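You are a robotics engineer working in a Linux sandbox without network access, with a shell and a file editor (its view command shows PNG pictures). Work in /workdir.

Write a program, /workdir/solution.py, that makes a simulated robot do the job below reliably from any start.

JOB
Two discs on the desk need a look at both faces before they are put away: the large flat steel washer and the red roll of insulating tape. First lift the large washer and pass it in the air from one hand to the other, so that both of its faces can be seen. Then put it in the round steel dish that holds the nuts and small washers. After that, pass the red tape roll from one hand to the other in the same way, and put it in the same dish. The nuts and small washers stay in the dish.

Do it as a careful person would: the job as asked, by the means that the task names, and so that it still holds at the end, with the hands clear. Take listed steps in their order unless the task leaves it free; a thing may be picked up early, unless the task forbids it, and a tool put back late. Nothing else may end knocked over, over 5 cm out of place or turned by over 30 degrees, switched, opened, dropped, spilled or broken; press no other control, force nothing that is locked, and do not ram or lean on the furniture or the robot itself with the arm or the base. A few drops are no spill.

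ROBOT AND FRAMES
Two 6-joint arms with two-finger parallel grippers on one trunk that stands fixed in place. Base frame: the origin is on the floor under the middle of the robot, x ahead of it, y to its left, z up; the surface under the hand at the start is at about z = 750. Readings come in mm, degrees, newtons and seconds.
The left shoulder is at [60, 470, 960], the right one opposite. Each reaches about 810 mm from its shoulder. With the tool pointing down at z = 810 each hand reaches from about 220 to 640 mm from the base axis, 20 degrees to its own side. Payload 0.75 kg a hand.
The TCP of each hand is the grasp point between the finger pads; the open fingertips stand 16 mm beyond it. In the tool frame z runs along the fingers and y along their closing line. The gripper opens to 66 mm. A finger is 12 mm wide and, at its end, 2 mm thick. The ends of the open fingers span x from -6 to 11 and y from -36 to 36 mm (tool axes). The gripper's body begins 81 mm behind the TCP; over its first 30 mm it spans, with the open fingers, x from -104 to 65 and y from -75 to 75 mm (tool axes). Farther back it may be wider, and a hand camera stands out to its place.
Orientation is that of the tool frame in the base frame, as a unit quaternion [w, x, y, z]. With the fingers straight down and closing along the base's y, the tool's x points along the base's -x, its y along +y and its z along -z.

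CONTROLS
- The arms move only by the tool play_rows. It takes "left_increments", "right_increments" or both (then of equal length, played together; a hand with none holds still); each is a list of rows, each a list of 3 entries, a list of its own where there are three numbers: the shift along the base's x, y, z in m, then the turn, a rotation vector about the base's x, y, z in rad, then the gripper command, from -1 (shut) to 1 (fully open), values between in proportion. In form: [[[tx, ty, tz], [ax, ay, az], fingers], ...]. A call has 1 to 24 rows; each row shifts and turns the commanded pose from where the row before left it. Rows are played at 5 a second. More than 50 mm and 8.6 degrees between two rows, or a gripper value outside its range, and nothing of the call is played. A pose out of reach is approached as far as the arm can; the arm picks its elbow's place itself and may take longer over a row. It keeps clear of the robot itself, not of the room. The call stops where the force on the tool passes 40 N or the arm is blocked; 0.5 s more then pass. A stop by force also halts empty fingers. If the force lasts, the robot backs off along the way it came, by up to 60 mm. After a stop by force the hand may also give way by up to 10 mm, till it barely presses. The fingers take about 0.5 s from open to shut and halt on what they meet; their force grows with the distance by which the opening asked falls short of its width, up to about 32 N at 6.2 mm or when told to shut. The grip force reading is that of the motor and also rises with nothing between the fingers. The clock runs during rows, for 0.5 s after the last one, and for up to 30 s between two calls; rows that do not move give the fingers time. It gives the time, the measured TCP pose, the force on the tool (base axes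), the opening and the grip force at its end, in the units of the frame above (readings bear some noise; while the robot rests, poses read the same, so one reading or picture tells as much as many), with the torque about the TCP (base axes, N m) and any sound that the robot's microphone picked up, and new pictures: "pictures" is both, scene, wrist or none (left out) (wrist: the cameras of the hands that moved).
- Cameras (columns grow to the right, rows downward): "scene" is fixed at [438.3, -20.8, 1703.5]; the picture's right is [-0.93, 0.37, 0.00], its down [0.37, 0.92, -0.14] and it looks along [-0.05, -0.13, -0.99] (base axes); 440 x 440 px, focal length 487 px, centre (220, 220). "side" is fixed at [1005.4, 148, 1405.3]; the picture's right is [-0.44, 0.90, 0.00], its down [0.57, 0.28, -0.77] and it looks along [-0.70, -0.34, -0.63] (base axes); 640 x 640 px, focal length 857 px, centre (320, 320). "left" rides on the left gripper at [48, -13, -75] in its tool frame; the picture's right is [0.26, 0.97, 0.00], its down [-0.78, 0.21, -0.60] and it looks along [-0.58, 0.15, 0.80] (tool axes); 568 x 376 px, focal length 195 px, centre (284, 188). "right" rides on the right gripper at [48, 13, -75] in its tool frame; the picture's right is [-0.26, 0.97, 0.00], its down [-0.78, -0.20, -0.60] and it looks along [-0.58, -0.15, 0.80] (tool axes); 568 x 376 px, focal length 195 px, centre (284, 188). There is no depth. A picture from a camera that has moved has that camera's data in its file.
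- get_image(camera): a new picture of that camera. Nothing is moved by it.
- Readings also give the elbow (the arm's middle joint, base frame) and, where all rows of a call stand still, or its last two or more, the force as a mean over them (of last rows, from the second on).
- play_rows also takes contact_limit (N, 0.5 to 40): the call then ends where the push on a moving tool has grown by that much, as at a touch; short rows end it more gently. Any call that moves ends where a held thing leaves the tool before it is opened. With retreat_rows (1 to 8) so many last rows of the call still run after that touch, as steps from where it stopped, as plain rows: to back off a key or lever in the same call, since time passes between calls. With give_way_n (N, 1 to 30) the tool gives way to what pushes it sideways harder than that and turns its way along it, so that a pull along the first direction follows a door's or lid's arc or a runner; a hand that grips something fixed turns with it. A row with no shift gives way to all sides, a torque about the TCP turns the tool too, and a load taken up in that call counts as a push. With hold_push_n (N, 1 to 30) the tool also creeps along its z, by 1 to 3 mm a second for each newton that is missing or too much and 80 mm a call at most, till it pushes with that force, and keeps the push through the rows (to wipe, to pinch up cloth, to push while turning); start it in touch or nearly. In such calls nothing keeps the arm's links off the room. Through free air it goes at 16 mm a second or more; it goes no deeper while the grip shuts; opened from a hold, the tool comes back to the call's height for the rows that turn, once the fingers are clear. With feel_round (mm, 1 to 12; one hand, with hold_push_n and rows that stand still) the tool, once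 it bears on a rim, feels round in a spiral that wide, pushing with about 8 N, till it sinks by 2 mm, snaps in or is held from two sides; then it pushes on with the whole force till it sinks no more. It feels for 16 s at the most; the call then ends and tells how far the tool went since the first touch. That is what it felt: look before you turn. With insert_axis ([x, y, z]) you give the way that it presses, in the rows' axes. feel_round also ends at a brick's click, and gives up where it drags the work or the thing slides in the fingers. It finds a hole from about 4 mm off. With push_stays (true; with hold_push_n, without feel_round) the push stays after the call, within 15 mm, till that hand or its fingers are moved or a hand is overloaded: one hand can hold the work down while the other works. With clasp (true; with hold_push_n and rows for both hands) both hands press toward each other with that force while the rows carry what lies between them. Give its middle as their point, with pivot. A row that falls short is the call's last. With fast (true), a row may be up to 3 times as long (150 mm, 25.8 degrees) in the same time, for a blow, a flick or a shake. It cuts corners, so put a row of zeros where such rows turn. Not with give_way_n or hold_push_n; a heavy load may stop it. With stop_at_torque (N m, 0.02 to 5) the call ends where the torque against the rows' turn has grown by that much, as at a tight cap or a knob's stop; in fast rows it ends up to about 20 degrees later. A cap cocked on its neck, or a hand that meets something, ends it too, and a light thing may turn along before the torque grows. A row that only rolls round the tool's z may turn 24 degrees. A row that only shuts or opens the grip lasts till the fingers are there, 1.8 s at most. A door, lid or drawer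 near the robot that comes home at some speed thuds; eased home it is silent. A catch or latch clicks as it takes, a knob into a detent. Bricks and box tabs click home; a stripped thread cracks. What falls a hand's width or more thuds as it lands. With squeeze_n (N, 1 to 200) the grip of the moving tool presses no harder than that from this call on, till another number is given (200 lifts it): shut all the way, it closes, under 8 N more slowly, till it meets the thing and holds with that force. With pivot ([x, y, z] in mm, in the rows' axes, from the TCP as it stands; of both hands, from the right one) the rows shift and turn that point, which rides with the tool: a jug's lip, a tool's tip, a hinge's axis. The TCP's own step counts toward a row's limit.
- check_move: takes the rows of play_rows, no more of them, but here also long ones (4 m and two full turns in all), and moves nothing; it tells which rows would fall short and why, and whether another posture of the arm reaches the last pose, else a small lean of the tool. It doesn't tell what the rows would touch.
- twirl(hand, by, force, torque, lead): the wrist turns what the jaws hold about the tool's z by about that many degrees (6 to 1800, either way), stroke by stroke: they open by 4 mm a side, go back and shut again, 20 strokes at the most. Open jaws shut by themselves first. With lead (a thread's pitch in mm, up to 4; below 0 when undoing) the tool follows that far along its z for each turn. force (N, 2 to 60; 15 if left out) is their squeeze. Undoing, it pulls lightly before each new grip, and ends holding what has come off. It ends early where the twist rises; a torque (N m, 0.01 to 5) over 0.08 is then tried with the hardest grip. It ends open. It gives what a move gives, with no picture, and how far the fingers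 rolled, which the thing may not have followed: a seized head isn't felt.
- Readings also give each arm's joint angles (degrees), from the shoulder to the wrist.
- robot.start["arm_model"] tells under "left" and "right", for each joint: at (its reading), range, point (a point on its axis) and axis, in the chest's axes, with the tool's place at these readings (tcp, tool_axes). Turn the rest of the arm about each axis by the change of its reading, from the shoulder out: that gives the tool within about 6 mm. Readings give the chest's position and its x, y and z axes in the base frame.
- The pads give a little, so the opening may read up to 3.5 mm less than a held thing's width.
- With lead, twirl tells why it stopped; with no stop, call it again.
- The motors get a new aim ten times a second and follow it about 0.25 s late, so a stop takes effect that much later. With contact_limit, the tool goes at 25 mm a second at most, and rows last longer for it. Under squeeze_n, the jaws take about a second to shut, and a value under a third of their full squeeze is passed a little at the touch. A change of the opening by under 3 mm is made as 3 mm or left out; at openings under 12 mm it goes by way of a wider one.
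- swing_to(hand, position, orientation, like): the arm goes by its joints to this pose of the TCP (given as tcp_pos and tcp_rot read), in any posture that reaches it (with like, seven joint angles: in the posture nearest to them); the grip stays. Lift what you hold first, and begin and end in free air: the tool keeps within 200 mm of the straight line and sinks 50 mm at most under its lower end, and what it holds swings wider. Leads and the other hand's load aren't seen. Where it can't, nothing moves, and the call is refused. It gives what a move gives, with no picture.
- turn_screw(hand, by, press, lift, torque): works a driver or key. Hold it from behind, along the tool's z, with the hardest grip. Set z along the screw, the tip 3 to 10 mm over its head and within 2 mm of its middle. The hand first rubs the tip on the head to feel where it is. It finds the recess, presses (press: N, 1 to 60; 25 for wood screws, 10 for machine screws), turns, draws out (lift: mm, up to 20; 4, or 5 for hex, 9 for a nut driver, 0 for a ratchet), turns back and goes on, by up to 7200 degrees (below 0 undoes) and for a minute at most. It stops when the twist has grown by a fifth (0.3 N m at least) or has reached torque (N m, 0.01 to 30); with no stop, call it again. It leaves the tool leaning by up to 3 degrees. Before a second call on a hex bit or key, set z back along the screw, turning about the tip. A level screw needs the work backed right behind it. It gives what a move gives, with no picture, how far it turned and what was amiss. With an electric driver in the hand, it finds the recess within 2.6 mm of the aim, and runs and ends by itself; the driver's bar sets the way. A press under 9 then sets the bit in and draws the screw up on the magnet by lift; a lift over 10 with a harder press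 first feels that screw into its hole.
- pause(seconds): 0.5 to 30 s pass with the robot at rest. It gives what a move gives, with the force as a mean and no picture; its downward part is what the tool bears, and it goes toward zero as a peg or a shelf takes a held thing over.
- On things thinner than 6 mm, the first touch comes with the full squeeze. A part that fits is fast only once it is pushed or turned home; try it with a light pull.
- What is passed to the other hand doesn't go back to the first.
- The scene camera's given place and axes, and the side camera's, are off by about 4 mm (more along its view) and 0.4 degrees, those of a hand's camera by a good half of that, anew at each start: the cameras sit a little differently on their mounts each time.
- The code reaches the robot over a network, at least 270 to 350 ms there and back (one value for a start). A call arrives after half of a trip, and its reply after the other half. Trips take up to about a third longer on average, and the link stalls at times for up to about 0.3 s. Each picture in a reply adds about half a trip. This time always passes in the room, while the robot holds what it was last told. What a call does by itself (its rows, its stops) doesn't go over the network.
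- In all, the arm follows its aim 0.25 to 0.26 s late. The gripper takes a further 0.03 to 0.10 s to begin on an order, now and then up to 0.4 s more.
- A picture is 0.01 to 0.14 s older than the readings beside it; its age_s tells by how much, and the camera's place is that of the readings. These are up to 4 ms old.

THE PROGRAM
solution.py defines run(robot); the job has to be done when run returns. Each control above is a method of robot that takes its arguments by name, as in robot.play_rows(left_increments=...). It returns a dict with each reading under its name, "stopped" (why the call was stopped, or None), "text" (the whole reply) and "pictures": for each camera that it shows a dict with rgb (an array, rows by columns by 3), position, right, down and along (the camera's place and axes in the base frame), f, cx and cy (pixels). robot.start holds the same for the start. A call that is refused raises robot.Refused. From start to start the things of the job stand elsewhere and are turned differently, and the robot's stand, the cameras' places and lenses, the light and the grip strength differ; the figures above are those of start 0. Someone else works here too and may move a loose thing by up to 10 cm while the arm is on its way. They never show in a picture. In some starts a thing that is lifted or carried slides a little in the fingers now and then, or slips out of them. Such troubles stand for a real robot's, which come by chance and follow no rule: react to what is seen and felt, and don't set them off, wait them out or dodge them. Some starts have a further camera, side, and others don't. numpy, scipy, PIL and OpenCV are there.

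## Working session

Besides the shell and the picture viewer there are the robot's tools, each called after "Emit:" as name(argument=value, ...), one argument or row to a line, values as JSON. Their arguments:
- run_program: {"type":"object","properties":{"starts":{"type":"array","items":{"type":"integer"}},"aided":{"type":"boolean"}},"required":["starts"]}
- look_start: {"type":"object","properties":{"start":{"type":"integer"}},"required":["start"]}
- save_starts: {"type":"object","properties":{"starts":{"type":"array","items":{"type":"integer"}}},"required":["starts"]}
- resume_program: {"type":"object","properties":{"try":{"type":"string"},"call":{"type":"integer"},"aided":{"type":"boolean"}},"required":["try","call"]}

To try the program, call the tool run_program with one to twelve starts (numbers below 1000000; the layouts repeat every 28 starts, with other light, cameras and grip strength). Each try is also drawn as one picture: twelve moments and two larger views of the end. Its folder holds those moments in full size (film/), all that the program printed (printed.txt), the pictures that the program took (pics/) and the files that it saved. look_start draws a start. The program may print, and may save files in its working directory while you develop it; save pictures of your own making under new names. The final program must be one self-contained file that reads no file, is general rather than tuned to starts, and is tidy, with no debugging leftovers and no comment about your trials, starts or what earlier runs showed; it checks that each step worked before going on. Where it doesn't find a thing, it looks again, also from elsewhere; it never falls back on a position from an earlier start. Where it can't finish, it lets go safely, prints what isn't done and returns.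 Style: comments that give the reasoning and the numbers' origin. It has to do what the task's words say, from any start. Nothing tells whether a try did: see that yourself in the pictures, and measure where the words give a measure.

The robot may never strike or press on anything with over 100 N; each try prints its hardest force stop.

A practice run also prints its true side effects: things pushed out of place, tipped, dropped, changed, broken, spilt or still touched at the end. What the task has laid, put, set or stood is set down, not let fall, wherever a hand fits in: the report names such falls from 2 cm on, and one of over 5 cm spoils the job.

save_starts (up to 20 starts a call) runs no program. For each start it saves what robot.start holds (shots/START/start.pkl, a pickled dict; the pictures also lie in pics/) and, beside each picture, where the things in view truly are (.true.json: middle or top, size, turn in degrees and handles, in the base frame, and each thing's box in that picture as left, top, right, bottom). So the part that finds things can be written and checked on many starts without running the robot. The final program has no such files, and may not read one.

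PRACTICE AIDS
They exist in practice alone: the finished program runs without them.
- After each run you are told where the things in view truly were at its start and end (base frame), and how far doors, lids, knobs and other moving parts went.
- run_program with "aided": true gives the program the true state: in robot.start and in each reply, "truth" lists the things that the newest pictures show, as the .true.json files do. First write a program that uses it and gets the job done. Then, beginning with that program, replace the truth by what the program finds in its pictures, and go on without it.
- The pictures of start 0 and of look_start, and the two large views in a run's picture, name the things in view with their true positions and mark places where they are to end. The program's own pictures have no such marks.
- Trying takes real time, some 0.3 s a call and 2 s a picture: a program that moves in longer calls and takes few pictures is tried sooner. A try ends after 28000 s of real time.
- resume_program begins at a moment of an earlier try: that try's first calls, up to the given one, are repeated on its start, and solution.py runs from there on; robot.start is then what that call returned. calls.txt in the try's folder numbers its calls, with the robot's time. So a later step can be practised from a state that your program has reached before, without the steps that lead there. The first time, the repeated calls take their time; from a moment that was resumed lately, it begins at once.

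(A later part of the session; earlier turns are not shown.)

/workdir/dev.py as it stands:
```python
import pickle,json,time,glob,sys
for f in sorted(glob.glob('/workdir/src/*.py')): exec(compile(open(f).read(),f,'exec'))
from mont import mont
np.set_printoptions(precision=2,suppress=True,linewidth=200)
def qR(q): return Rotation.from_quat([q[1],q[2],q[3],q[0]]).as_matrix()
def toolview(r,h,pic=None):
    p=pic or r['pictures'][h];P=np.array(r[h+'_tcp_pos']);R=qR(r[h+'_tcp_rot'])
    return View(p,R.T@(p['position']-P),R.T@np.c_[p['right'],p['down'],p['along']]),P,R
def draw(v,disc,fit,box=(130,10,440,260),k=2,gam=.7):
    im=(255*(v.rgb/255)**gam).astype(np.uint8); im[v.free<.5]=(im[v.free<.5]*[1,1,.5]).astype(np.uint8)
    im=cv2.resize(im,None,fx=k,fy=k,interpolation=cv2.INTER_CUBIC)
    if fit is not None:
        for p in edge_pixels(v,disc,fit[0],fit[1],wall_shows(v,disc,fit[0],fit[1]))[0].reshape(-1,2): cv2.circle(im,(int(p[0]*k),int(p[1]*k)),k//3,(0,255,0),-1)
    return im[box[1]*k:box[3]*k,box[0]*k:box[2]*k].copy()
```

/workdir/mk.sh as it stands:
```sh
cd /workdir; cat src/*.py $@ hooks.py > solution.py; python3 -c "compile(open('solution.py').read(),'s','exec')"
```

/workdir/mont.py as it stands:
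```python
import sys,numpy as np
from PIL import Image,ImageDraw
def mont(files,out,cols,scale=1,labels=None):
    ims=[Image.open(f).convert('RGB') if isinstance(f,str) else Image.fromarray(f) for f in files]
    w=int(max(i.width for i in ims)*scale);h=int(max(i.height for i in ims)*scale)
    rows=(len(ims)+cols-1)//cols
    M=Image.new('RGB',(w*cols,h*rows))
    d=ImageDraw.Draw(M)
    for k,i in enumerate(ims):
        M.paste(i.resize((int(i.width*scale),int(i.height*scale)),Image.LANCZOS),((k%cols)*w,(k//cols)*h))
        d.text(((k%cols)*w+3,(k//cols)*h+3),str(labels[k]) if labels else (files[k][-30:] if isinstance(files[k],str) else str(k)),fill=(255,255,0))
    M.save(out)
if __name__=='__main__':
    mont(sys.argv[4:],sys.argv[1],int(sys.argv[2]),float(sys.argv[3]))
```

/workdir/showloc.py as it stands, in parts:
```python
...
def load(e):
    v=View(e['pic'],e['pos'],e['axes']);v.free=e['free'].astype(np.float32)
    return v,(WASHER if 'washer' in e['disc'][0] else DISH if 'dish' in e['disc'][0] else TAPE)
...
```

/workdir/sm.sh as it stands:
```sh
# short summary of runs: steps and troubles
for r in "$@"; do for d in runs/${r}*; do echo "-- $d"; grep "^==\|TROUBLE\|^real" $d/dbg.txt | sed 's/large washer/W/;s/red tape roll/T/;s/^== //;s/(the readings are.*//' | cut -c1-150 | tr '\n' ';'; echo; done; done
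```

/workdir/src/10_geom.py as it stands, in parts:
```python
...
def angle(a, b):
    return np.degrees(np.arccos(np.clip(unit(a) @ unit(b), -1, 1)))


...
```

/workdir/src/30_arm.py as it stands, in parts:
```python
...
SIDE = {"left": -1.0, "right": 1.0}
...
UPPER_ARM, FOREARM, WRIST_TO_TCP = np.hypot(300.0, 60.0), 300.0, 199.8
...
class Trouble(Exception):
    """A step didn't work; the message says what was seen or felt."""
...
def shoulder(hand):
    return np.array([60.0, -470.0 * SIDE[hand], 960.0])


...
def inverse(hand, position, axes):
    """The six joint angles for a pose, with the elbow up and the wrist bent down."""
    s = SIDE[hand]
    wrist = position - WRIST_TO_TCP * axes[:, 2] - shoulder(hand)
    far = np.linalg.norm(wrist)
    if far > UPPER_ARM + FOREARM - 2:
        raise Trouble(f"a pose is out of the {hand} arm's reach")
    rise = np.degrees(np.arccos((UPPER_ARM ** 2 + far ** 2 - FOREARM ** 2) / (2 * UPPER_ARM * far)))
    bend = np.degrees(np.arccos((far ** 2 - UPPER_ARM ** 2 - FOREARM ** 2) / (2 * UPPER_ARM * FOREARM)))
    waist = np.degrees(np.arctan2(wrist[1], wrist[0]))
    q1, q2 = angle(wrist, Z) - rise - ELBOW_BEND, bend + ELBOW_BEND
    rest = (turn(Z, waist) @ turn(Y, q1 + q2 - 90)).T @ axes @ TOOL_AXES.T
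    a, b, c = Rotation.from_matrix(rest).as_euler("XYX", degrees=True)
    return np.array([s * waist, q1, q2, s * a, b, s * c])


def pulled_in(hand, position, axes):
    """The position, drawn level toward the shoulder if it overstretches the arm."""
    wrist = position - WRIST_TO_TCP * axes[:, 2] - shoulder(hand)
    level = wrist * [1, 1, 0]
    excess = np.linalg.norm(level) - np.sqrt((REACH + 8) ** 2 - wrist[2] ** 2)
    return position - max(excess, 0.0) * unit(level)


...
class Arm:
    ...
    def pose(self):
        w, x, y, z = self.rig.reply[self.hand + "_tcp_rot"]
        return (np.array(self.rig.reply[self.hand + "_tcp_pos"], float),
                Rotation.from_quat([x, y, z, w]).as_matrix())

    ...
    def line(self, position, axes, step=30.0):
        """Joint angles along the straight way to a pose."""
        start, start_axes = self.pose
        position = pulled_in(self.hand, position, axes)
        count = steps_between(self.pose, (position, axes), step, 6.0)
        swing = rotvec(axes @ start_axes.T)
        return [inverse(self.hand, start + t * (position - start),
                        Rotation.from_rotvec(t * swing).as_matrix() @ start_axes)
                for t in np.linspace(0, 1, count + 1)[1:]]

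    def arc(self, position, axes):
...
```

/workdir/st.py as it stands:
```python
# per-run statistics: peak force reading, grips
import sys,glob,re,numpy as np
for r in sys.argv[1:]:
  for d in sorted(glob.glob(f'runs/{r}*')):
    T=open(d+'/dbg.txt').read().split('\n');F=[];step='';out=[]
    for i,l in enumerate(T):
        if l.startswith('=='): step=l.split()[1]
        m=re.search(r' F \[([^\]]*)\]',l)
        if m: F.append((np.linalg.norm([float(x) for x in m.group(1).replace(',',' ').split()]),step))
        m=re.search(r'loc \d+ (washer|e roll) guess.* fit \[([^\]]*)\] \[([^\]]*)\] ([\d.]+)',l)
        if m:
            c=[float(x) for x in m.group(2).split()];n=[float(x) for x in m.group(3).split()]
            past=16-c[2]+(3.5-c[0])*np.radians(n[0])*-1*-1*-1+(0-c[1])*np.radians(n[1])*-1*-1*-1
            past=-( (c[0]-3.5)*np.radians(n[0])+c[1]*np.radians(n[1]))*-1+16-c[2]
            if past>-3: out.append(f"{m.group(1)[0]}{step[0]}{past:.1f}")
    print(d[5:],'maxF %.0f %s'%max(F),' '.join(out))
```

Emit:
run_program(
  starts=[108,109,110,111,112,113,114,115],
)

```text
start 108: the program ran to its end; ended at 212 s after 81 calls; force stops 0; side effects: none; picture: runs/015_start108/film.png
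truly, at the start (base frame, mm): large steel washer middle [380.0, 312.0, 752.0], turned 145.0 degrees; steel parts dish middle [570.0, 108.0, 771.0], turned -90.0 degrees; insulating tape middle [334.0, 47.0, 759.0], turned 176.0 degrees; blue press top middle [431.0, -184.0, 850.0], turned to 0.0 degrees (shut 0.0, open 20.0); gel bottle cap middle [431.0, -184.0, 836.0], turned 154.0 degrees; hand gel bottle middle [431.0, -184.0, 794.0], turned 154.0 degrees; washer middle [548.0, 92.0, 765.0], turned -90.0 degrees; washer middle [548.0, 128.0, 765.0], turned -90.0 degrees; nut middle [588.0, 82.0, 768.0], turned -90.0 degrees; nut middle [600.0, 108.0, 768.0], turned -50.0 degrees; nut middle [590.0, 133.0, 768.0], turned -80.0 degrees; rechargeable battery middle [587.0, 329.0, 778.0], turned 95.0 degrees; rechargeable battery middle [587.0, 365.0, 778.0], turned 58.0 degrees; rechargeable battery middle [587.0, 401.0, 778.0], turned 21.0 degrees; rechargeable battery middle [623.0, 329.0, 778.0], turned -16.0 degrees; rechargeable battery middle [623.0, 365.0, 778.0], turned -53.0 degrees
truly, at the end (base frame, mm): large steel washer middle [552.0, 107.0, 769.0], turned -64.0 degrees; steel parts dish middle [570.0, 108.0, 771.0], turned -90.0 degrees; insulating tape middle [552.0, 104.0, 780.0], turned -89.0 degrees; parts scale tare button middle [394.0, -760.0, 769.0], slid to -0.0 (shut 0.0, open 2.0); parts scale middle [480.0, -705.0, 759.0], turned -90.0 degrees; circuit board middle [605.0, 545.0, 757.0], turned -90.0 degrees; rechargeable battery middle [587.0, 401.0, 778.0], turned 21.0 degrees; rechargeable battery middle [587.0, 365.0, 778.0], turned 58.0 degrees; blue press top middle [431.0, -184.0, 850.0], turned to 0.0 degrees (shut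 0.0, open 20.0); gel bottle cap middle [431.0, -184.0, 836.0], turned 154.0 degrees; rechargeable battery middle [623.0, 401.0, 778.0], turned -90.0 degrees; rechargeable battery middle [587.0, 329.0, 778.0], turned 95.0 degrees; battery rack middle [605.0, 365.0, 761.0], turned -90.0 degrees; rechargeable battery middle [623.0, 365.0, 778.0], turned -53.0 degrees; soldering iron middle [630.0, 713.0, 795.0], turned -155.0 degrees; iron rest middle [630.0, 702.0, 780.0], turned -90.0 degrees
truly, parts that move: blue press top turns from 0 (shut) to 20 (open) degrees: 0 at the start, 0 to 0 on the way, 0 at the end; test button slides from 0 (shut) to 2 (open) mm: -0 at the start, -0 to -0 on the way, -0 at the end; battery tester lid turns from 0 (shut) to 125 (open) degrees: -0 at the start, -0 to -0 on the way, -0 at the end; parts scale tare button slides from 0 (shut) to 2 (open) mm: -0 at the start, -0 to -0 on the way, -0 at the end
The large washer was passed and lies in the dish.
The red tape roll was passed and lies in the dish.

start 109: the program ran to its end; ended at 276 s after 107 calls; force stops 0; side effects: none; picture: runs/015_start109/film.png
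truly, at the start (base frame, mm): large steel washer middle [408.0, 175.0, 752.0], turned -85.0 degrees; steel parts dish middle [586.0, 58.0, 771.0], turned -36.0 degrees; insulating tape middle [392.0, -42.0, 759.0], turned 69.0 degrees; blue press top middle [381.0, -213.0, 850.0], turned to 0.0 degrees (shut 0.0, open 20.0); gel bottle cap middle [381.0, -213.0, 836.0], turned 154.0 degrees; hand gel bottle middle [381.0, -213.0, 794.0], turned 154.0 degrees; washer middle [557.0, 52.0, 765.0], turned -36.0 degrees; nut middle [577.0, 89.0, 768.0], turned -26.0 degrees; rechargeable battery middle [537.0, 379.0, 778.0], turned 95.0 degrees; washer middle [586.0, 31.0, 765.0], turned -36.0 degrees; nut middle [604.0, 82.0, 768.0], turned 4.0 degrees; rechargeable battery middle [537.0, 415.0, 778.0], turned 58.0 degrees; rechargeable battery middle [573.0, 379.0, 778.0], turned -16.0 degrees
truly, at the end (base frame, mm): large steel washer middle [564.0, 62.0, 771.0], turned 59.0 degrees; steel parts dish middle [586.0, 58.0, 771.0], turned -36.0 degrees; insulating tape middle [559.0, 65.0, 783.0], turned -44.0 degrees; parts scale middle [430.0, -655.0, 759.0], turned -90.0 degrees; parts scale tare button middle [344.0, -710.0, 769.0], slid to -0.0 (shut 0.0, open 2.0); rechargeable battery middle [537.0, 451.0, 778.0], turned 21.0 degrees; rechargeable battery middle [537.0, 415.0, 778.0], turned 58.0 degrees; rechargeable battery middle [537.0, 379.0, 778.0], turned 95.0 degrees; rechargeable battery middle [573.0, 415.0, 778.0], turned -53.0 degrees; battery rack middle [555.0, 415.0, 761.0], turned -90.0 degrees; blue press top middle [381.0, -213.0, 850.0], turned to 0.0 degrees (shut 0.0, open 20.0); gel bottle cap middle [381.0, -213.0, 836.0], turned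 154.0 degrees; rechargeable battery middle [573.0, 379.0, 778.0], turned -16.0 degrees; hand gel bottle middle [381.0, -213.0, 794.0], turned 154.0 degrees; monitor lead plug middle [652.0, -541.0, 758.0], turned 0.0 degrees; video adapter middle [652.0, -486.0, 759.0], turned 0.0 degrees
truly, parts that move: blue press top turns from 0 (shut) to 20 (open) degrees: 0 at the start, 0 to 0 on the way, 0 at the end; parts scale tare button slides from 0 (shut) to 2 (open) mm: -0 at the start, -0 to -0 on the way, -0 at the end; test button slides from 0 (shut) to 2 (open) mm: -0 at the start, -0 to -0 on the way, -0 at the end; battery charger lid turns from 0 (shut) to 125 (open) degrees: -0 at the start, -0 to -0 on the way, -0 at the end; motor test rig lid turns from 0 (shut) to 125 (open) degrees: -0 at the start, -0 to -0 on the way, -0 at the end; battery tester lid turns from 0 (shut) to 125 (open) degrees: -0 at the start, -0 to -0 on the way, -0 at the end
With the large washer: stopped in row 18 (right hand): the held thing left the tool; the commanded pose is now the measured one.
With the large washer: stopped in row 6 (right hand): the held thing left the tool; the commanded pose is now the measured one.
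The large washer was passed and lies in the dish.
The red tape roll was passed and lies in the dish.

start 110: the program ran to its end; ended at 141 s after 54 calls; force stops 0; side effects: none; picture: runs/015_start110/film.png
truly, at the start (base frame, mm): large steel washer middle [267.0, 82.0, 752.0], turned -136.0 degrees; steel parts dish middle [527.0, 26.0, 771.0], turned -125.0 degrees; insulating tape middle [359.0, -142.0, 759.0], turned 89.0 degrees; blue press top middle [331.0, -226.0, 850.0], turned to 0.0 degrees (shut 0.0, open 20.0); gel bottle cap middle [331.0, -226.0, 836.0], turned 154.0 degrees; hand gel bottle middle [331.0, -226.0, 794.0], turned 154.0 degrees; nut middle [527.0, -6.0, 768.0], turned -125.0 degrees; washer middle [520.0, 55.0, 765.0], turned -125.0 degrees; washer middle [500.0, 25.0, 765.0], turned -125.0 degrees; rechargeable battery middle [487.0, 379.0, 778.0], turned 95.0 degrees; nut middle [552.0, 9.0, 768.0], turned -85.0 degrees; nut middle [558.0, 35.0, 768.0], turned -115.0 degrees; rechargeable battery middle [487.0, 415.0, 778.0], turned 58.0 degrees; battery rack middle [505.0, 415.0, 761.0], turned -90.0 degrees; rechargeable battery middle [487.0, 451.0, 778.0], turned 21.0 degrees; small usb plug middle [678.0, -233.0, 753.0], turned -58.0 degrees
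truly, at the end (base frame, mm): large steel washer middle [506.0, 17.0, 771.0], turned 109.0 degrees; steel parts dish middle [527.0, 26.0, 771.0], turned -125.0 degrees; insulating tape middle [506.0, 33.0, 782.0], turned -156.0 degrees; parts scale middle [380.0, -655.0, 759.0], turned -90.0 degrees; parts scale tare button middle [294.0, -710.0, 769.0], slid to -0.0 (shut 0.0, open 2.0); rechargeable battery middle [487.0, 451.0, 778.0], turned 21.0 degrees; rechargeable battery middle [487.0, 415.0, 778.0], turned 58.0 degrees; circuit board middle [505.0, 595.0, 757.0], turned -90.0 degrees; rechargeable battery middle [523.0, 451.0, 778.0], turned -90.0 degrees; rechargeable battery middle [487.0, 379.0, 778.0], turned 95.0 degrees; rechargeable battery middle [523.0, 415.0, 778.0], turned -53.0 degrees; battery rack middle [505.0, 415.0, 761.0], turned -90.0 degrees; blue press top middle [331.0, -226.0, 850.0], turned to 0.0 degrees (shut 0.0, open 20.0); rechargeable battery middle [523.0, 379.0, 778.0], turned -16.0 degrees; gel bottle cap middle [331.0, -226.0, 836.0], turned 154.0 degrees; monitor lead plug middle [602.0, -541.0, 758.0], turned 0.0 degrees
truly, parts that move: blue press top turns from 0 (shut) to 20 (open) degrees: 0 at the start, 0 to 0 on the way, 0 at the end; battery charger lid turns from 0 (shut) to 125 (open) degrees: -0 at the start, -0 to -0 on the way, -0 at the end; motor test rig lid turns from 0 (shut) to 125 (open) degrees: -0 at the start, -0 to -0 on the way, -0 at the end; test button slides from 0 (shut) to 2 (open) mm: -0 at the start, -0 to -0 on the way, -0 at the end; battery tester lid turns from 0 (shut) to 125 (open) degrees: -0 at the start, -0 to -0 on the way, -0 at the end; parts scale tare button slides from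 0 (shut) to 2 (open) mm: -0 at the start, -0 to -0 on the way, -0 at the end
The large washer was passed and lies in the dish.
The red tape roll was passed and lies in the dish.

start 111: the program ran to its end; ended at 179 s after 69 calls; force stops 0; side effects: none; picture: runs/015_start111/film.png
truly, at the start (base frame, mm): large steel washer middle [359.0, 193.0, 752.0], turned -59.0 degrees; steel parts dish middle [565.0, 70.0, 771.0], turned 6.0 degrees; insulating tape middle [379.0, -74.0, 759.0], turned -55.0 degrees; blue press top middle [380.0, -293.0, 850.0], turned to 0.0 degrees (shut 0.0, open 20.0); gel bottle cap middle [380.0, -293.0, 836.0], turned 154.0 degrees; rechargeable battery middle [587.0, 379.0, 778.0], turned 95.0 degrees; rechargeable battery middle [587.0, 415.0, 778.0], turned 58.0 degrees; hand gel bottle middle [380.0, -293.0, 794.0], turned 154.0 degrees; rechargeable battery middle [623.0, 379.0, 778.0], turned -16.0 degrees; rechargeable battery middle [587.0, 451.0, 778.0], turned 21.0 degrees; rechargeable battery middle [623.0, 415.0, 778.0], turned -53.0 degrees; battery rack middle [605.0, 415.0, 761.0], turned -90.0 degrees; nut middle [538.0, 87.0, 768.0], turned 16.0 degrees; nut middle [562.0, 100.0, 768.0], turned 46.0 degrees; washer middle [547.0, 46.0, 765.0], turned 6.0 degrees; rechargeable battery middle [623.0, 451.0, 778.0], turned -90.0 degrees
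truly, at the end (base frame, mm): large steel washer middle [548.0, 72.0, 773.0], turned 143.0 degrees; steel parts dish middle [565.0, 70.0, 771.0], turned 6.0 degrees; insulating tape middle [543.0, 76.0, 785.0], turned 73.0 degrees; blue press top middle [380.0, -293.0, 850.0], turned to 0.0 degrees (shut 0.0, open 20.0); parts scale tare button middle [394.0, -710.0, 769.0], slid to -0.0 (shut 0.0, open 2.0); gel bottle cap middle [380.0, -293.0, 836.0], turned 154.0 degrees; parts scale middle [480.0, -655.0, 759.0], turned -90.0 degrees; hand gel bottle middle [380.0, -293.0, 794.0], turned 154.0 degrees; rechargeable battery middle [587.0, 451.0, 778.0], turned 21.0 degrees; rechargeable battery middle [587.0, 415.0, 778.0], turned 58.0 degrees; rechargeable battery middle [587.0, 379.0, 778.0], turned 95.0 degrees; rechargeable battery middle [623.0, 451.0, 778.0], turned -90.0 degrees; battery rack middle [605.0, 415.0, 761.0], turned -90.0 degrees; rechargeable battery middle [623.0, 415.0, 778.0], turned -53.0 degrees; rechargeable battery middle [623.0, 379.0, 778.0], turned -16.0 degrees
truly, parts that move: blue press top turns from 0 (shut) to 20 (open) degrees: 0 at the start, 0 to 0 on the way, 0 at the end; parts scale tare button slides from 0 (shut) to 2 (open) mm: -0 at the start, -0 to -0 on the way, -0 at the end; motor test rig lid turns from 0 (shut) to 125 (open) degrees: -0 at the start, -0 to -0 on the way, -0 at the end; test button slides from 0 (shut) to 2 (open) mm: -0 at the start, -0 to -0 on the way, -0 at the end
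The large washer was passed and lies in the dish.
The red tape roll was passed and lies in the dish.

start 112: the program ran to its end; ended at 223 s after 86 calls; force stops 0; side effects: none; picture: runs/015_start112/film.png
truly, at the start (base frame, mm): large steel washer middle [432.0, -24.0, 752.0], turned -147.0 degrees; steel parts dish middle [611.0, -138.0, 771.0], turned 155.0 degrees; insulating tape middle [436.0, -219.0, 759.0], turned 44.0 degrees; blue press top middle [431.0, -447.0, 850.0], turned to 0.0 degrees (shut 0.0, open 20.0); gel bottle cap middle [431.0, -447.0, 836.0], turned 154.0 degrees; hand gel bottle middle [431.0, -447.0, 794.0], turned 154.0 degrees; nut middle [580.0, -143.0, 768.0], turned 155.0 degrees; nut middle [598.0, -165.0, 768.0], turned -165.0 degrees; nut middle [625.0, -167.0, 768.0], turned 165.0 degrees; washer middle [606.0, -111.0, 765.0], turned 155.0 degrees; washer middle [638.0, -127.0, 765.0], turned 155.0 degrees
truly, at the end (base frame, mm): large steel washer middle [593.0, -134.0, 773.0], turned 119.0 degrees; steel parts dish middle [611.0, -138.0, 771.0], turned 155.0 degrees; insulating tape middle [587.0, -141.0, 785.0], turned -76.0 degrees; blue press top middle [431.0, -447.0, 850.0], turned to 0.0 degrees (shut 0.0, open 20.0); gel bottle cap middle [431.0, -447.0, 836.0], turned 154.0 degrees; hand gel bottle middle [431.0, -447.0, 794.0], turned 154.0 degrees; parts scale tare button middle [394.0, -710.0, 769.0], slid to -0.0 (shut 0.0, open 2.0); parts scale middle [480.0, -655.0, 759.0], turned -90.0 degrees
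truly, parts that move: blue press top turns from 0 (shut) to 20 (open) degrees: 0 at the start, 0 to 0 on the way, 0 at the end; parts scale tare button slides from 0 (shut) to 2 (open) mm: -0 at the start, -0 to -0 on the way, -0 at the end; motor test rig lid turns from 0 (shut) to 125 (open) degrees: -0 at the start, -0 to -0 on the way, -0 at the end
With the red tape roll: the red tape roll is not where it was.
The large washer was passed and lies in the dish.
The red tape roll was passed and lies in the dish.

start 113: the program ran to its end; ended at 141 s after 56 calls; force stops 0; side effects: none; picture: runs/015_start113/film.png
truly, at the start (base frame, mm): large steel washer middle [314.0, 50.0, 752.0], turned -90.0 degrees; steel parts dish middle [454.0, -50.0, 771.0], turned -90.0 degrees; insulating tape middle [378.0, -255.0, 759.0], turned -115.0 degrees; blue press top middle [315.0, -343.0, 850.0], turned to 0.0 degrees (shut 0.0, open 20.0); gel bottle cap middle [315.0, -343.0, 836.0], turned 154.0 degrees; hand gel bottle middle [315.0, -343.0, 794.0], turned 154.0 degrees; washer middle [432.0, -30.0, 765.0], turned -90.0 degrees; nut middle [474.0, -25.0, 768.0], turned -80.0 degrees; washer middle [432.0, -66.0, 765.0], turned -90.0 degrees; nut middle [484.0, -50.0, 768.0], turned -50.0 degrees; nut middle [472.0, -76.0, 768.0], turned -90.0 degrees; rechargeable battery middle [587.0, 329.0, 778.0], turned 95.0 degrees; rechargeable battery middle [587.0, 365.0, 778.0], turned 58.0 degrees; rechargeable battery middle [623.0, 329.0, 778.0], turned -16.0 degrees
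truly, at the end (base frame, mm): large steel washer middle [442.0, -44.0, 771.0], turned 68.0 degrees; steel parts dish middle [454.0, -50.0, 771.0], turned -90.0 degrees; insulating tape middle [432.0, -39.0, 782.0], turned 38.0 degrees; blue press top middle [315.0, -343.0, 850.0], turned to 0.0 degrees (shut 0.0, open 20.0); gel bottle cap middle [315.0, -343.0, 836.0], turned 154.0 degrees; hand gel bottle middle [315.0, -343.0, 794.0], turned 154.0 degrees; parts scale tare button middle [394.0, -760.0, 769.0], slid to -0.0 (shut 0.0, open 2.0); parts scale middle [480.0, -705.0, 759.0], turned -90.0 degrees; rechargeable battery middle [587.0, 401.0, 778.0], turned 21.0 degrees; circuit board middle [605.0, 545.0, 757.0], turned -90.0 degrees; rechargeable battery middle [587.0, 365.0, 778.0], turned 58.0 degrees; rechargeable battery middle [623.0, 401.0, 778.0], turned -90.0 degrees; rechargeable battery middle [587.0, 329.0, 778.0], turned 95.0 degrees; battery rack middle [605.0, 365.0, 761.0], turned -90.0 degrees; rechargeable battery middle [623.0, 365.0, 778.0], turned -53.0 degrees; soldering iron middle [630.0, 713.0, 795.0], turned -155.0 degrees
truly, parts that move: blue press top turns from 0 (shut) to 20 (open) degrees: 0 at the start, 0 to 0 on the way, 0 at the end; parts scale tare button slides from 0 (shut) to 2 (open) mm: -0 at the start, -0 to -0 on the way, -0 at the end
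The large washer was passed and lies in the dish.
The red tape roll was passed and lies in the dish.

start 114: the program ran to its end; ended at 74 s after 52 calls; force stops 0; side effects: none; picture: runs/015_start114/film.png
truly, at the start (base frame, mm): large steel washer middle [281.0, 205.0, 752.0], turned -74.0 degrees; steel parts dish middle [520.0, 166.0, 771.0], turned -90.0 degrees; insulating tape middle [295.0, 16.0, 759.0], turned -78.0 degrees; blue press top middle [381.0, -126.0, 850.0], turned to 0.0 degrees (shut 0.0, open 20.0); gel bottle cap middle [381.0, -126.0, 836.0], turned 154.0 degrees; rechargeable battery middle [537.0, 429.0, 778.0], turned 95.0 degrees; rechargeable battery middle [537.0, 465.0, 778.0], turned 58.0 degrees; rechargeable battery middle [573.0, 429.0, 778.0], turned -16.0 degrees; hand gel bottle middle [381.0, -126.0, 794.0], turned 154.0 degrees; rechargeable battery middle [573.0, 465.0, 778.0], turned -53.0 degrees; battery rack middle [555.0, 465.0, 761.0], turned -90.0 degrees; rechargeable battery middle [573.0, 501.0, 778.0], turned -90.0 degrees; washer middle [498.0, 186.0, 765.0], turned -90.0 degrees; nut middle [540.0, 191.0, 768.0], turned -80.0 degrees; washer middle [498.0, 150.0, 765.0], turned -90.0 degrees; test button middle [660.0, 435.0, 786.0], slid to -0.0 (shut 0.0, open 2.0)
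truly, at the end (base frame, mm): large steel washer middle [281.0, 205.0, 752.0], turned -74.0 degrees; steel parts dish middle [520.0, 166.0, 771.0], turned -90.0 degrees; insulating tape middle [295.0, 16.0, 759.0], turned -78.0 degrees; blue press top middle [381.0, -126.0, 850.0], turned to 0.0 degrees (shut 0.0, open 20.0); gel bottle cap middle [381.0, -126.0, 836.0], turned 154.0 degrees; hand gel bottle middle [381.0, -126.0, 794.0], turned 154.0 degrees; washer middle [498.0, 150.0, 765.0], turned -90.0 degrees; washer middle [498.0, 186.0, 765.0], turned -90.0 degrees; nut middle [538.0, 140.0, 768.0], turned -90.0 degrees; nut middle [550.0, 166.0, 768.0], turned -50.0 degrees; nut middle [540.0, 191.0, 768.0], turned -80.0 degrees
truly, parts that move: blue press top turns from 0 (shut) to 20 (open) degrees: 0 at the start, 0 to 0 on the way, 0 at the end; test button slides from 0 (shut) to 2 (open) mm: -0 at the start, -0 to -0 on the way, -0 at the end
With the large washer: a pose is out of the right arm's reach.
With the large washer: a pose is out of the right arm's reach.
With the large washer: a pose is out of the right arm's reach.
With the large washer: a pose is out of the right arm's reach.
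With the large washer: a pose is out of the right arm's reach.
With the large washer: a pose is out of the right arm's reach.
With the large washer: a pose is out of the right arm's reach.
With the large washer: a pose is out of the right arm's reach.
With the large washer: a pose is out of the right arm's reach.
With the large washer: a pose is out of the right arm's reach.
With the large washer: a pose is out of the right arm's reach.
With the large washer: a pose is out of the right arm's reach.
With the large washer: a pose is out of the right arm's reach.
With the large washer: a pose is out of the right arm's reach.
With the large washer: a pose is out of the right arm's reach.
With the large washer: a pose is out of the right arm's reach.
With the large washer: a pose is out of the right arm's reach.
With the large washer: a pose is out of the right arm's reach.
With the large washer: a pose is out of the right arm's reach.
With the large washer: a pose is out of the right arm's reach.
With the large washer: a pose is out of the right arm's reach.
With the large washer: a pose is out of the right arm's reach.
With the large washer: a pose is out of the right arm's reach.
With the large washer: a pose is out of the right arm's reach.
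While clearing the hands: a pose is out of the right arm's reach.
While clearing the hands: a pose is out of the right arm's reach.
While clearing the hands: a pose is out of the right arm's reach.
The large washer is NOT put away.
The red tape roll is NOT put away.

start 115: the program ran to its end; ended at 171 s after 66 calls; force stops 0; side effects: none; picture: runs/015_start115/film.png
truly, at the start (base frame, mm): large steel washer middle [342.0, 10.0, 752.0], turned -118.0 degrees; steel parts dish middle [574.0, -69.0, 771.0], turned -104.0 degrees; insulating tape middle [392.0, -185.0, 759.0], turned -77.0 degrees; blue press top middle [369.0, -293.0, 850.0], turned to 0.0 degrees (shut 0.0, open 20.0); gel bottle cap middle [369.0, -293.0, 836.0], turned 154.0 degrees; hand gel bottle middle [369.0, -293.0, 794.0], turned 154.0 degrees; washer middle [557.0, -45.0, 765.0], turned -104.0 degrees; washer middle [549.0, -79.0, 765.0], turned -104.0 degrees; nut middle [599.0, -50.0, 768.0], turned -94.0 degrees; nut middle [585.0, -99.0, 768.0], turned -104.0 degrees; nut middle [603.0, -76.0, 768.0], turned -64.0 degrees
truly, at the end (base frame, mm): large steel washer middle [552.0, -71.0, 769.0], turned 93.0 degrees; steel parts dish middle [574.0, -69.0, 771.0], turned -104.0 degrees; insulating tape middle [551.0, -72.0, 780.0], turned 24.0 degrees; blue press top middle [369.0, -293.0, 850.0], turned to 0.0 degrees (shut 0.0, open 20.0); gel bottle cap middle [369.0, -293.0, 836.0], turned 154.0 degrees; parts scale tare button middle [394.0, -710.0, 769.0], slid to -0.0 (shut 0.0, open 2.0); parts scale middle [480.0, -655.0, 759.0], turned -90.0 degrees; hand gel bottle middle [369.0, -293.0, 794.0], turned 154.0 degrees
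truly, parts that move: blue press top turns from 0 (shut) to 20 (open) degrees: 0 at the start, 0 to 0 on the way, 0 at the end; parts scale tare button slides from 0 (shut) to 2 (open) mm: -0 at the start, -0 to -0 on the way, -0 at the end; motor test rig lid turns from 0 (shut) to 125 (open) degrees: -0 at the start, -0 to -0 on the way, -0 at the end
The large washer was passed and lies in the dish.
The red tape roll was passed and lies in the dish.
```

```bash
cd /workdir && bash sm.sh 015; python3 st.py 015
```

```text
-- runs/015_start108
fetch W t0;fetch W t35;fetch W t64;pass_on W t90;stow W t120;indish True;fetch T t138;pass_on T t161;stow T t191;indish True;real 276;
-- runs/015_start109
fetch W t0;fetch W t32;pass_on W t59;!! TROUBLE stopped in row 18 (right hand): the held thing left the tool; the commanded pose is now the measured one | ;back_off t64;fetch W t72;fetch W t98;!! TROUBLE stopped in row 6 (right hand): the held thing left the tool; the commanded pose is now the measured one | ;back_off t125;fetch W t135;pass_on W t157;stow W t185;indish True;fetch T t204;pass_on T t226;stow T t254;indish True;real 381;
-- runs/015_start110
fetch W t0;pass_on W t25;stow W t52;indish True;fetch T t70;pass_on T t92;stow T t119;indish True;real 196;
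-- runs/015_start111
fetch W t0;fetch W t32;pass_on W t59;stow W t89;indish True;fetch T t107;pass_on T t130;stow T t157;indish True;real 240;
-- runs/015_start112
fetch W t0;fetch W t30;pass_on W t57;stow W t85;indish True;fetch T t102;!! TROUBLE the T is not where it was | ;back_off t114;fetch T t123;fetch T t150;pass_on T t173;stow T t200;indish True;real 303;
-- runs/015_start113
fetch W t0;pass_on W t24;stow W t54;indish True;fetch T t71;pass_on T t92;stow T t119;indish True;real 184;
-- runs/015_start114
fetch W t0;!! TROUBLE a pose is out of the right arm's reach | ;back_off t0;!! TROUBLE a pose is out of the right arm's reach | ;back_off t4;!! TROUBLE a pose is out of the right arm's reach | ;back_off t8;!! TROUBLE a pose is out of the right arm's reach | ;back_off t12;!! TROUBLE a pose is out of the right arm's reach | ;back_off t15;!! TROUBLE a pose is out of the right arm's reach | ;back_off t18;!! TROUBLE a pose is out of the right arm's reach | ;back_off t21;!! TROUBLE a pose is out of the right arm's reach | ;back_off t23;!! TROUBLE a pose is out of the right arm's reach | ;back_off t26;!! TROUBLE a pose is out of the right arm's reach | ;back_off t29;!! TROUBLE a pose is out of the right arm's reach | ;back_off t32;!! TROUBLE a pose is out of the right arm's reach | ;back_off t34;!! TROUBLE a pose is out of the right arm's reach | ;back_off t37;!! TROUBLE a pose is out of the right arm's reach | ;back_off t40;!! TROUBLE a pose is out of the right arm's reach | ;back_off t42;!! TROUBLE a pose is out of the right arm's reach | ;back_off t45;!! TROUBLE a pose is out of the right arm's reach | ;back_off t48;!! TROUBLE a pose is out of the right arm's reach | ;back_off t50;!! TROUBLE a pose is out of the right arm's reach | ;back_off t53;!! TROUBLE a pose is out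 of the right arm's reach | ;back_off t55;!! TROUBLE a pose is out of the right arm's reach | ;back_off t58;!! TROUBLE a pose is out of the right arm's reach | ;back_off t60;!! TROUBLE a pose is out of the right arm's reach | ;back_off t63;!! TROUBLE a pose is out of the right arm's reach | ;let_go W t66;back_off t66;!! TROUBLE a pose is out of the right arm's reach | ;!! TROUBLE a pose is out of the right arm's reach | ;let_go W t68;back_off t68;!! TROUBLE a pose is out of the right arm's reach | ;!! TROUBLE a pose is out of the right arm's reach | ;let_go W t71;back_off t71;!! TROUBLE a pose is out of the right arm's reach | ;!! TROUBLE a pose is out of the right arm's reach | ;real 59;
-- runs/015_start115
fetch W t0;pass_on W t25;stow W t51;indish True;fetch T t69;fetch T t98;pass_on T t121;stow T t148;indish True;real 220;
015_start108 maxF 29 fetch wf3.8 wf4.6 wf3.7 wf4.0 wf3.5 wf3.0 wf2.8 wf3.1 wf2.9 wp3.8 wp8.6 ws10.0 ws9.4 ef11.2 ef11.1 ep11.0 ep12.3 es12.7 es12.7
015_start109 maxF 31 fetch wf2.5 wf2.1 wf3.1 wf3.5 wf3.1 wf3.8 wf3.5 wf3.7 wf3.6 wf4.3 wf4.2 wf3.8 wp3.8 wp11.2 ws12.2 ws10.8 ef14.7 ef15.6 ep11.7 ep14.5 es14.3 es14.2
015_start110 maxF 29 stow wf3.1 wf2.7 wp3.7 wp8.7 ws8.3 ws9.4 ef13.6 ef14.1 ep13.8 ep13.0 es12.6 es12.6
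015_start111 maxF 32 fetch wf3.0 wf3.4 wf2.7 wf3.2 wf3.3 wp3.1 wp9.1 ws9.6 ws9.7 ef15.8 ef16.6 ep16.5 ep14.2 es14.1 es14.0
015_start112 maxF 32 fetch wf1.9 wf2.1 wf1.4 wf3.0 wf2.7 wp3.9 wp8.3 ws8.2 ws8.5 ef13.7 ef15.5 ef17.0 ef15.0 ef11.0 ef11.8 ep9.9 ep12.9 es12.3 es12.3
015_start113 maxF 29 stow wf3.2 wf4.2 wp3.9 wp7.6 ws6.5 ws3.2 ef14.5 ef14.9 ep14.7 ep16.0 es15.9 es16.0
015_start114 maxF 24 back_off 
015_start115 maxF 30 fetch wf3.4 wf2.6 wp3.1 wp9.1 ws8.4 ws9.0 ef13.8 ef14.2 ef16.4 ef17.6 ef13.7 ef13.7 ep13.5 ep12.3 es12.2 es12.1
```

Emit:
save_starts(
  starts=[114],
)

```text
shots/114: start.pkl, pics/000_scene.true.json, pics/000_right.true.json, pics/000_left.true.json, pics/000_side.true.json
```

```bash
cd /workdir && head -12 runs/015_start114/dbg.txt | cut -c1-170; cat > t2.py <<'E'
exec(open('/workdir/dev.py').read())
for s in [114]+list(range(40)):
    st=pickle.load(open(f'shots/{s}/start.pkl','rb'));o=str(s)
    for h in SIDE:
        P=np.array(st[h+'_tcp_pos']);R=qR(st[h+'_tcp_rot']);w=P-WRIST_TO_TCP*R[:,2]-shoulder(h)
        o+=f" {h[0]} {P.round()} far {np.linalg.norm(w):.0f} dz {w[2]:.0f} tilt {angle(R[:,2],-Z):.0f}"
    if s in(114,0,2,30) or 'far 59' in o or 'far 6' in o or 'far 58' in o: print(o,st['chest position'],st['right_joint angles'])
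E
python3 t2.py
```

```text
== fetch large washer t0
!! TROUBLE a pose is out of the right arm's reach | 
== back_off t0
  fingers l 66.0 -> 66.0 gf 0.2 moved [ 0.  -0.1 -0.1] F [1.9, 1.4, 0.3]
  mo l t4 [ 409.   371.4 1081.7] err [ 1.7 -0.6 -0.4] [-0.1 -0.2 -0.1] F [-10   3  -8] w 66.0 q [16  1 84  0 95 16] tilt 0
  fingers r 66.0 -> 66.0 gf 0.0 moved [0. 0. 0.] F [-3.3, -7.1, -2.6]
!! TROUBLE a pose is out of the right arm's reach | 
== back_off t4
  fingers l 66.0 -> 66.0 gf 0.0 moved [0.2 0.  0.4] F [-9.7, 2.6, -7.6]
  mo l t8 [ 411.1  370.8 1141.7] err [ 1.5 -0.1 -2.5] [ 0.2  0.7 -0. ] F [-14   4 -11] w 66.0 q [ 16   4  69   0 107  16] tilt 1
  fingers r 66.0 -> 66.0 gf 0.2 moved [0. 0. 0.] F [-2.9, -6.3, -2.0]
!! TROUBLE a pose is out of the right arm's reach | 
114 l [ 409.  372. 1022.] far 449 dz 262 tilt 1 r [ 290.    8. 1047.] far 605 dz 287 tilt 1 [-0.1, -0.2, 960.0] [64.3, 48.4, 0.0, 15.5, 0.2, 116.9, 64.2]
0 l [ 289.   30. 1049.] far 576 dz 288 tilt 1 r [ 353. -226. 1070.] far 493 dz 310 tilt 0 [-0.2, -0.0, 959.9] [39.9, 4.7, 0.0, 82.3, -0.1, 93.7, 39.8]
2 l [ 379.  284. 1076.] far 488 dz 316 tilt 1 r [352. -34. 976.] far 570 dz 216 tilt 1 [-0.1, 0.0, 960.1] [56.2, 37.0, 0.0, 50.7, 0.1, 93.2, 56.1]
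15 l [354.  -2. 974.] far 599 dz 214 tilt 1 r [ 387. -439. 1086.] far 464 dz 326 tilt 0 [-0.1, 0.1, 960.0] [5.5, -5.3, 0.0, 91.2, 0.0, 94.7, 5.3]
24 l [ 419.  413. 1035.] far 457 dz 275 tilt 1 r [354.  -5. 976.] far 593 dz 215 tilt 1 [-0.0, 0.1, 960.0] [57.7, 46.2, 0.0, 34.1, 0.0, 100.6, 57.7]
30 l [ 342.  326. 1061.] far 438 dz 301 tilt 1 r [ 288.  -35. 1047.] far 570 dz 286 tilt 1 [0.1, 0.0, 959.9] [62.3, 29.1, 0.0, 50.7, 0.1, 101.0, 62.2]
```

```bash
cd /workdir && python3 - <<'E'
s=open('src/30_arm.py').read()
s=s.replace('''    far = np.linalg.norm(wrist)
    if far > UPPER_ARM + FOREARM - 2:
        raise Trouble(f"a pose is out of the {hand} arm's reach")
''','''    far = min(np.linalg.norm(wrist), UPPER_ARM + FOREARM - 0.1)
''')
s=s.replace('''        return [inverse(self.hand, start + t * (position - start),
                        Rotation.from_rotvec(t * swing).as_matrix() @ start_axes)
                for t in np.linspace(0, 1, count + 1)[1:]]
''','''        poses = [(start + t * (position - start), Rotation.from_rotvec(t * swing).as_matrix() @ start_axes)
                 for t in np.linspace(0, 1, count + 1)[1:]]
        return [inverse(self.hand, pulled_in(self.hand, *pose), pose[1]) for pose in poses]
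''')
open('src/30_arm.py','w').write(s)
E
bash mk.sh; grep -v "^    at" runs/015_start113/dbg.txt | sed -n '/== stow large/,/indish/p' | cut -c1-150;  grep -v "^    at" runs/015_start109/dbg.txt | grep -B4 -A9 TROUBLE | cut -c1-150
```

```text
== stow large washer t54
  loc 12 washer guess [ 5.3 22.7  7.7] [-1.1 -0. ] fit [ 2.9 23.7  9.2] [ 0.9 -0.8] 0.94 80
  tr r t59 [468.  -57.8 912.2] err [-8.9 -9.6  2.3] [0.1 1.8 1.5] F [-7 -9  1] w 18.5 q [45 45 48  1 83 -3] tilt 4
  loc 13 l dish guess [ -6.6  10.9 123.4] [-3.9  0.6] fit [  5.7  15.3 117. ] [-4.2 -2.9] 1.0 62
  mo r t61 [464.  -66.8 842.7] err [-4.6 -1.9 -3.3] [-0.6  0.4 -0.1] F [-8 -6  2] w 18.5 q [44 50 54  3 75 -3] tilt 3
  loc 14 washer guess [ 2.9 23.7  9.2] [ 0.9 -0.8] fit [ 2.4 23.3 11.8] [ 1.4 -2.5] 0.91 78
  loc 15 l dish guess [-1.5 11.2 42.6] [-2.4 -0.9] fit [-2.8 12.7 46.1] [-3.3  0. ] 0.99 79
  mo r t63 [462.6 -64.4 815.2] err [ 0.5 -1.5  1.2] [ 0.2 -0.2  0.2] F [4 2 4] w 18.5 q [45 52 54  1 71 -2] tilt 3
  mo r t65 [462.6 -64.4 788.2] err [-1.4  1.2  1.7] [ 0.2 -0.2  0.2] F [3 4 5] w 18.5 q [45 54 55  1 68 -2] tilt 3
  fingers r 29.0 -> 28.7 gf 0.1 moved [-0.6 -0.8 -1.6] F [-9.3, -10.3, 3.5]
  mo r t68 [460.  -64.9 833.3] err [ 0.7  0.9 -3.5] [-0.   0.1 -0. ] F [-3 -2 -7] w 28.4 q [45 51 53  0 73 -1] tilt 3
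  loc 16 l dish guess [ 1.3 11.7 35.9] [-3.4 -2.7] fit [ 0.4 11.6 34.7] [-4.  -2.2] 1.0 76
  loc 17 washer guess [ 1.5 12.4 51.6] [-3.7 -2.4] fit [ 5.3 25.9 52.3] [-2.7  0.9] 0.97 118
== indish True
  mo r t59 [307.2  33.1 911. ] err [-0.1 -1.4  0.5] [ 0.1  0.1 -0.1] F [ -3  -3 -10] w 18.6 q [ 64  46  47  -1  86 -12] tilt 1
  loc 11 washer guess [  6.8 -25.6  12.5] [-1.2  0.4] fit [  2.8 -24.2  12.4] [-1.2 -0.4] 0.99 79
== pass_on large washer t59
  tr r t64 [ 442.5  -15.1 1007.7] err [-62.4  41.3 -10.2] [-9.6 -5.8 15.3] F [0 0 0] w 0.0 q [ 39  36  86 101  67 -38] tilt 86
!! TROUBLE stopped in row 18 (right hand): the held thing left the tool; the commanded pose is now the measured one | 
== back_off t64
  fingers r 35.0 -> 35.0 gf 0.2 moved [-0.1 -0.1 -0.1] F [-0.2, 0.5, 0.2]
  mo r t68 [ 394.7  -32.  1001.2] err [-1.2  0.4 -3.4] [-0.2  0.7  0. ] F [14 11 -6] w 35.0 q [ 33  32  93  98  73 -40] tilt 86
== fetch large washer t72
  search e roll 440 [396. -42. 769.] 0.199
  search l dish 440 [590.  56. 792.] 0.152
  search washer 440 [278. 210. 754.] 0.152
  plan best_stance right yaw 72 side -1 cost 206 
  plan best_way left yaw 4 side 1 cost 0 [289.1  50.4 754. ]
--
  loc 21 washer guess [  1.7 -22.2  12. ] [ 0.1 -0.1] fit [  1.3 -22.4  11.8] [-0.8 -0.1] 0.94 101
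  fingers r 0 -> 18.4 gf 27.2 moved [-1.4  2.4  0.1] F [-2.3, -7.6, 11.2]
  mo r t123 [262.8  57.  796.6] err [ -0.4  -2.6 -14.8] [-1.3  0.5 -0.1] F [-1 -1 -9] w 18.4 q [ 69  55  55   0  70 -43] tilt 0
  mo r t125 [262.4  54.4 911. ] err [-1.  -3.   3.3] [ 0.3 -0.1 -0.2] F [2 6 2] w 0.0 q [ 69  46  46   0  87 -43] tilt 1
!! TROUBLE stopped in row 6 (right hand): the held thing left the tool; the commanded pose is now the measured one | 
== back_off t125
  fingers r 35.0 -> 35.0 gf 0.0 moved [-0.1 -0.1 -0.1] F [1.1, 3.8, 2.0]
  mo r t130 [261.1  51.1 974.2] err [ -8.4 -23.1  -7.1] [-0.9  0.2  0.1] F [ 5 11 -3] w 35.0 q [ 69  39  49   0  93 -43] tilt 1
== fetch large washer t135
  search e roll 440 [396. -42. 769.] 0.2
  search l dish 440 [590.  56. 792.] 0.153
  search washer 440 [288.  48. 754.] 0.073
  search washer 640 [282.  48. 754.] 0.203
  plan best_stance right yaw 82 side -1 cost 0 
```

Emit:
run_program(
  starts=[114,116],
)

```text
start 114: the program ran to its end; ended at 203 s after 79 calls; force stops 1, the hardest at 40 N; side effects: none; picture: runs/017_start114/film.png
truly, at the start (base frame, mm): large steel washer middle [281.0, 205.0, 752.0], turned -74.0 degrees; steel parts dish middle [520.0, 166.0, 771.0], turned -90.0 degrees; insulating tape middle [295.0, 16.0, 759.0], turned -78.0 degrees; blue press top middle [381.0, -126.0, 850.0], turned to 0.0 degrees (shut 0.0, open 20.0); gel bottle cap middle [381.0, -126.0, 836.0], turned 154.0 degrees; rechargeable battery middle [537.0, 429.0, 778.0], turned 95.0 degrees; rechargeable battery middle [537.0, 465.0, 778.0], turned 58.0 degrees; rechargeable battery middle [573.0, 429.0, 778.0], turned -16.0 degrees; hand gel bottle middle [381.0, -126.0, 794.0], turned 154.0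 degrees; rechargeable battery middle [573.0, 465.0, 778.0], turned -53.0 degrees; battery rack middle [555.0, 465.0, 761.0], turned -90.0 degrees; rechargeable battery middle [573.0, 501.0, 778.0], turned -90.0 degrees; washer middle [498.0, 186.0, 765.0], turned -90.0 degrees; nut middle [540.0, 191.0, 768.0], turned -80.0 degrees; washer middle [498.0, 150.0, 765.0], turned -90.0 degrees; test button middle [660.0, 435.0, 786.0], slid to -0.0 (shut 0.0, open 2.0)
truly, at the end (base frame, mm): large steel washer middle [513.0, 155.0, 772.0], turned 111.0 degrees; steel parts dish middle [520.0, 166.0, 771.0], turned -90.0 degrees; insulating tape middle [513.0, 157.0, 783.0], turned 110.0 degrees; parts scale tare button middle [344.0, -660.0, 769.0], slid to -0.0 (shut 0.0, open 2.0); parts scale middle [430.0, -605.0, 759.0], turned -90.0 degrees; rechargeable battery middle [537.0, 429.0, 778.0], turned 95.0 degrees; battery rack middle [555.0, 465.0, 761.0], turned -90.0 degrees; motor test rig lid middle [512.0, -800.0, 807.0], turned to -0.0 degrees (shut 0.0, open 125.0); monitor lead plug middle [652.0, -490.0, 758.0], turned 0.0 degrees; motor test rig middle [504.0, -857.0, 779.0], turned -90.0 degrees; video adapter middle [652.0, -435.0, 759.0], turned 0.0 degrees
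truly, parts that move: blue press top turns from 0 (shut) to 20 (open) degrees: 0 at the start, 0 to 0 on the way, 0 at the end; test button slides from 0 (shut) to 2 (open) mm: -0 at the start, -0 to -0 on the way, -0 at the end; parts scale tare button slides from 0 (shut) to 2 (open) mm: -0 at the start, -0 to -0 on the way, -0 at the end; motor test rig lid turns from 0 (shut) to 125 (open) degrees: -0 at the start, -0 to -0 on the way, -0 at the end; battery charger lid turns from 0 (shut) to 125 (open) degrees: -0 at the start, -0 to -0 on the way, -0 at the end; battery tester lid turns from 0 (shut) to 125 (open) degrees: -0 at the start, -0 to -0 on the way, -0 at the end
With the large washer: stopped in row 5 (left hand): the force on the tool passed its limit at 40 N (the readings are from after the stop); the commanded pose is now the measured one.
The large washer was passed and lies in the dish.
The red tape roll was passed and lies in the dish.

start 116: the program ran to its end; ended at 187 s after 73 calls; force stops 0; side effects: none; picture: runs/017_start116/film.png
truly, at the start (base frame, mm): large steel washer middle [458.0, 43.0, 752.0], turned 166.0 degrees; steel parts dish middle [657.0, -91.0, 771.0], turned -51.0 degrees; insulating tape middle [474.0, -173.0, 759.0], turned 140.0 degrees; blue press top middle [431.0, -387.0, 850.0], turned to 0.0 degrees (shut 0.0, open 20.0); gel bottle cap middle [431.0, -387.0, 836.0], turned 154.0 degrees; hand gel bottle middle [431.0, -387.0, 794.0], turned 154.0 degrees; washer middle [627.0, -90.0, 765.0], turned -51.0 degrees; washer middle [650.0, -117.0, 765.0], turned -51.0 degrees; nut middle [657.0, -59.0, 768.0], turned -41.0 degrees; nut middle [687.0, -100.0, 768.0],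 turned -51.0 degrees; nut middle [680.0, -72.0, 768.0], turned -11.0 degrees
truly, at the end (base frame, mm): large steel washer middle [637.0, -93.0, 771.0], turned 133.0 degrees; steel parts dish middle [657.0, -91.0, 771.0], turned -51.0 degrees; insulating tape middle [627.0, -98.0, 781.0], turned 169.0 degrees; blue press top middle [431.0, -387.0, 850.0], turned to 0.0 degrees (shut 0.0, open 20.0); gel bottle cap middle [431.0, -387.0, 836.0], turned 154.0 degrees; hand gel bottle middle [431.0, -387.0, 794.0], turned 154.0 degrees; parts scale tare button middle [394.0, -710.0, 769.0], slid to -0.0 (shut 0.0, open 2.0); parts scale middle [480.0, -655.0, 759.0], turned -90.0 degrees
truly, parts that move: blue press top turns from 0 (shut) to 20 (open) degrees: 0 at the start, 0 to 0 on the way, 0 at the end; parts scale tare button slides from 0 (shut) to 2 (open) mm: -0 at the start, -0 to -0 on the way, -0 at the end; motor test rig lid turns from 0 (shut) to 125 (open) degrees: -0 at the start, -0 to -0 on the way, -0 at the end
With the red tape roll: the red tape roll is not where it was.
The large washer was passed and lies in the dish.
The red tape roll was passed and lies in the dish.
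```

```bash
cd /workdir && bash sm.sh 016; python3 st.py 016
```

```text
-- runs/016*

grep: runs/016*/dbg.txt: No such file or directory
```

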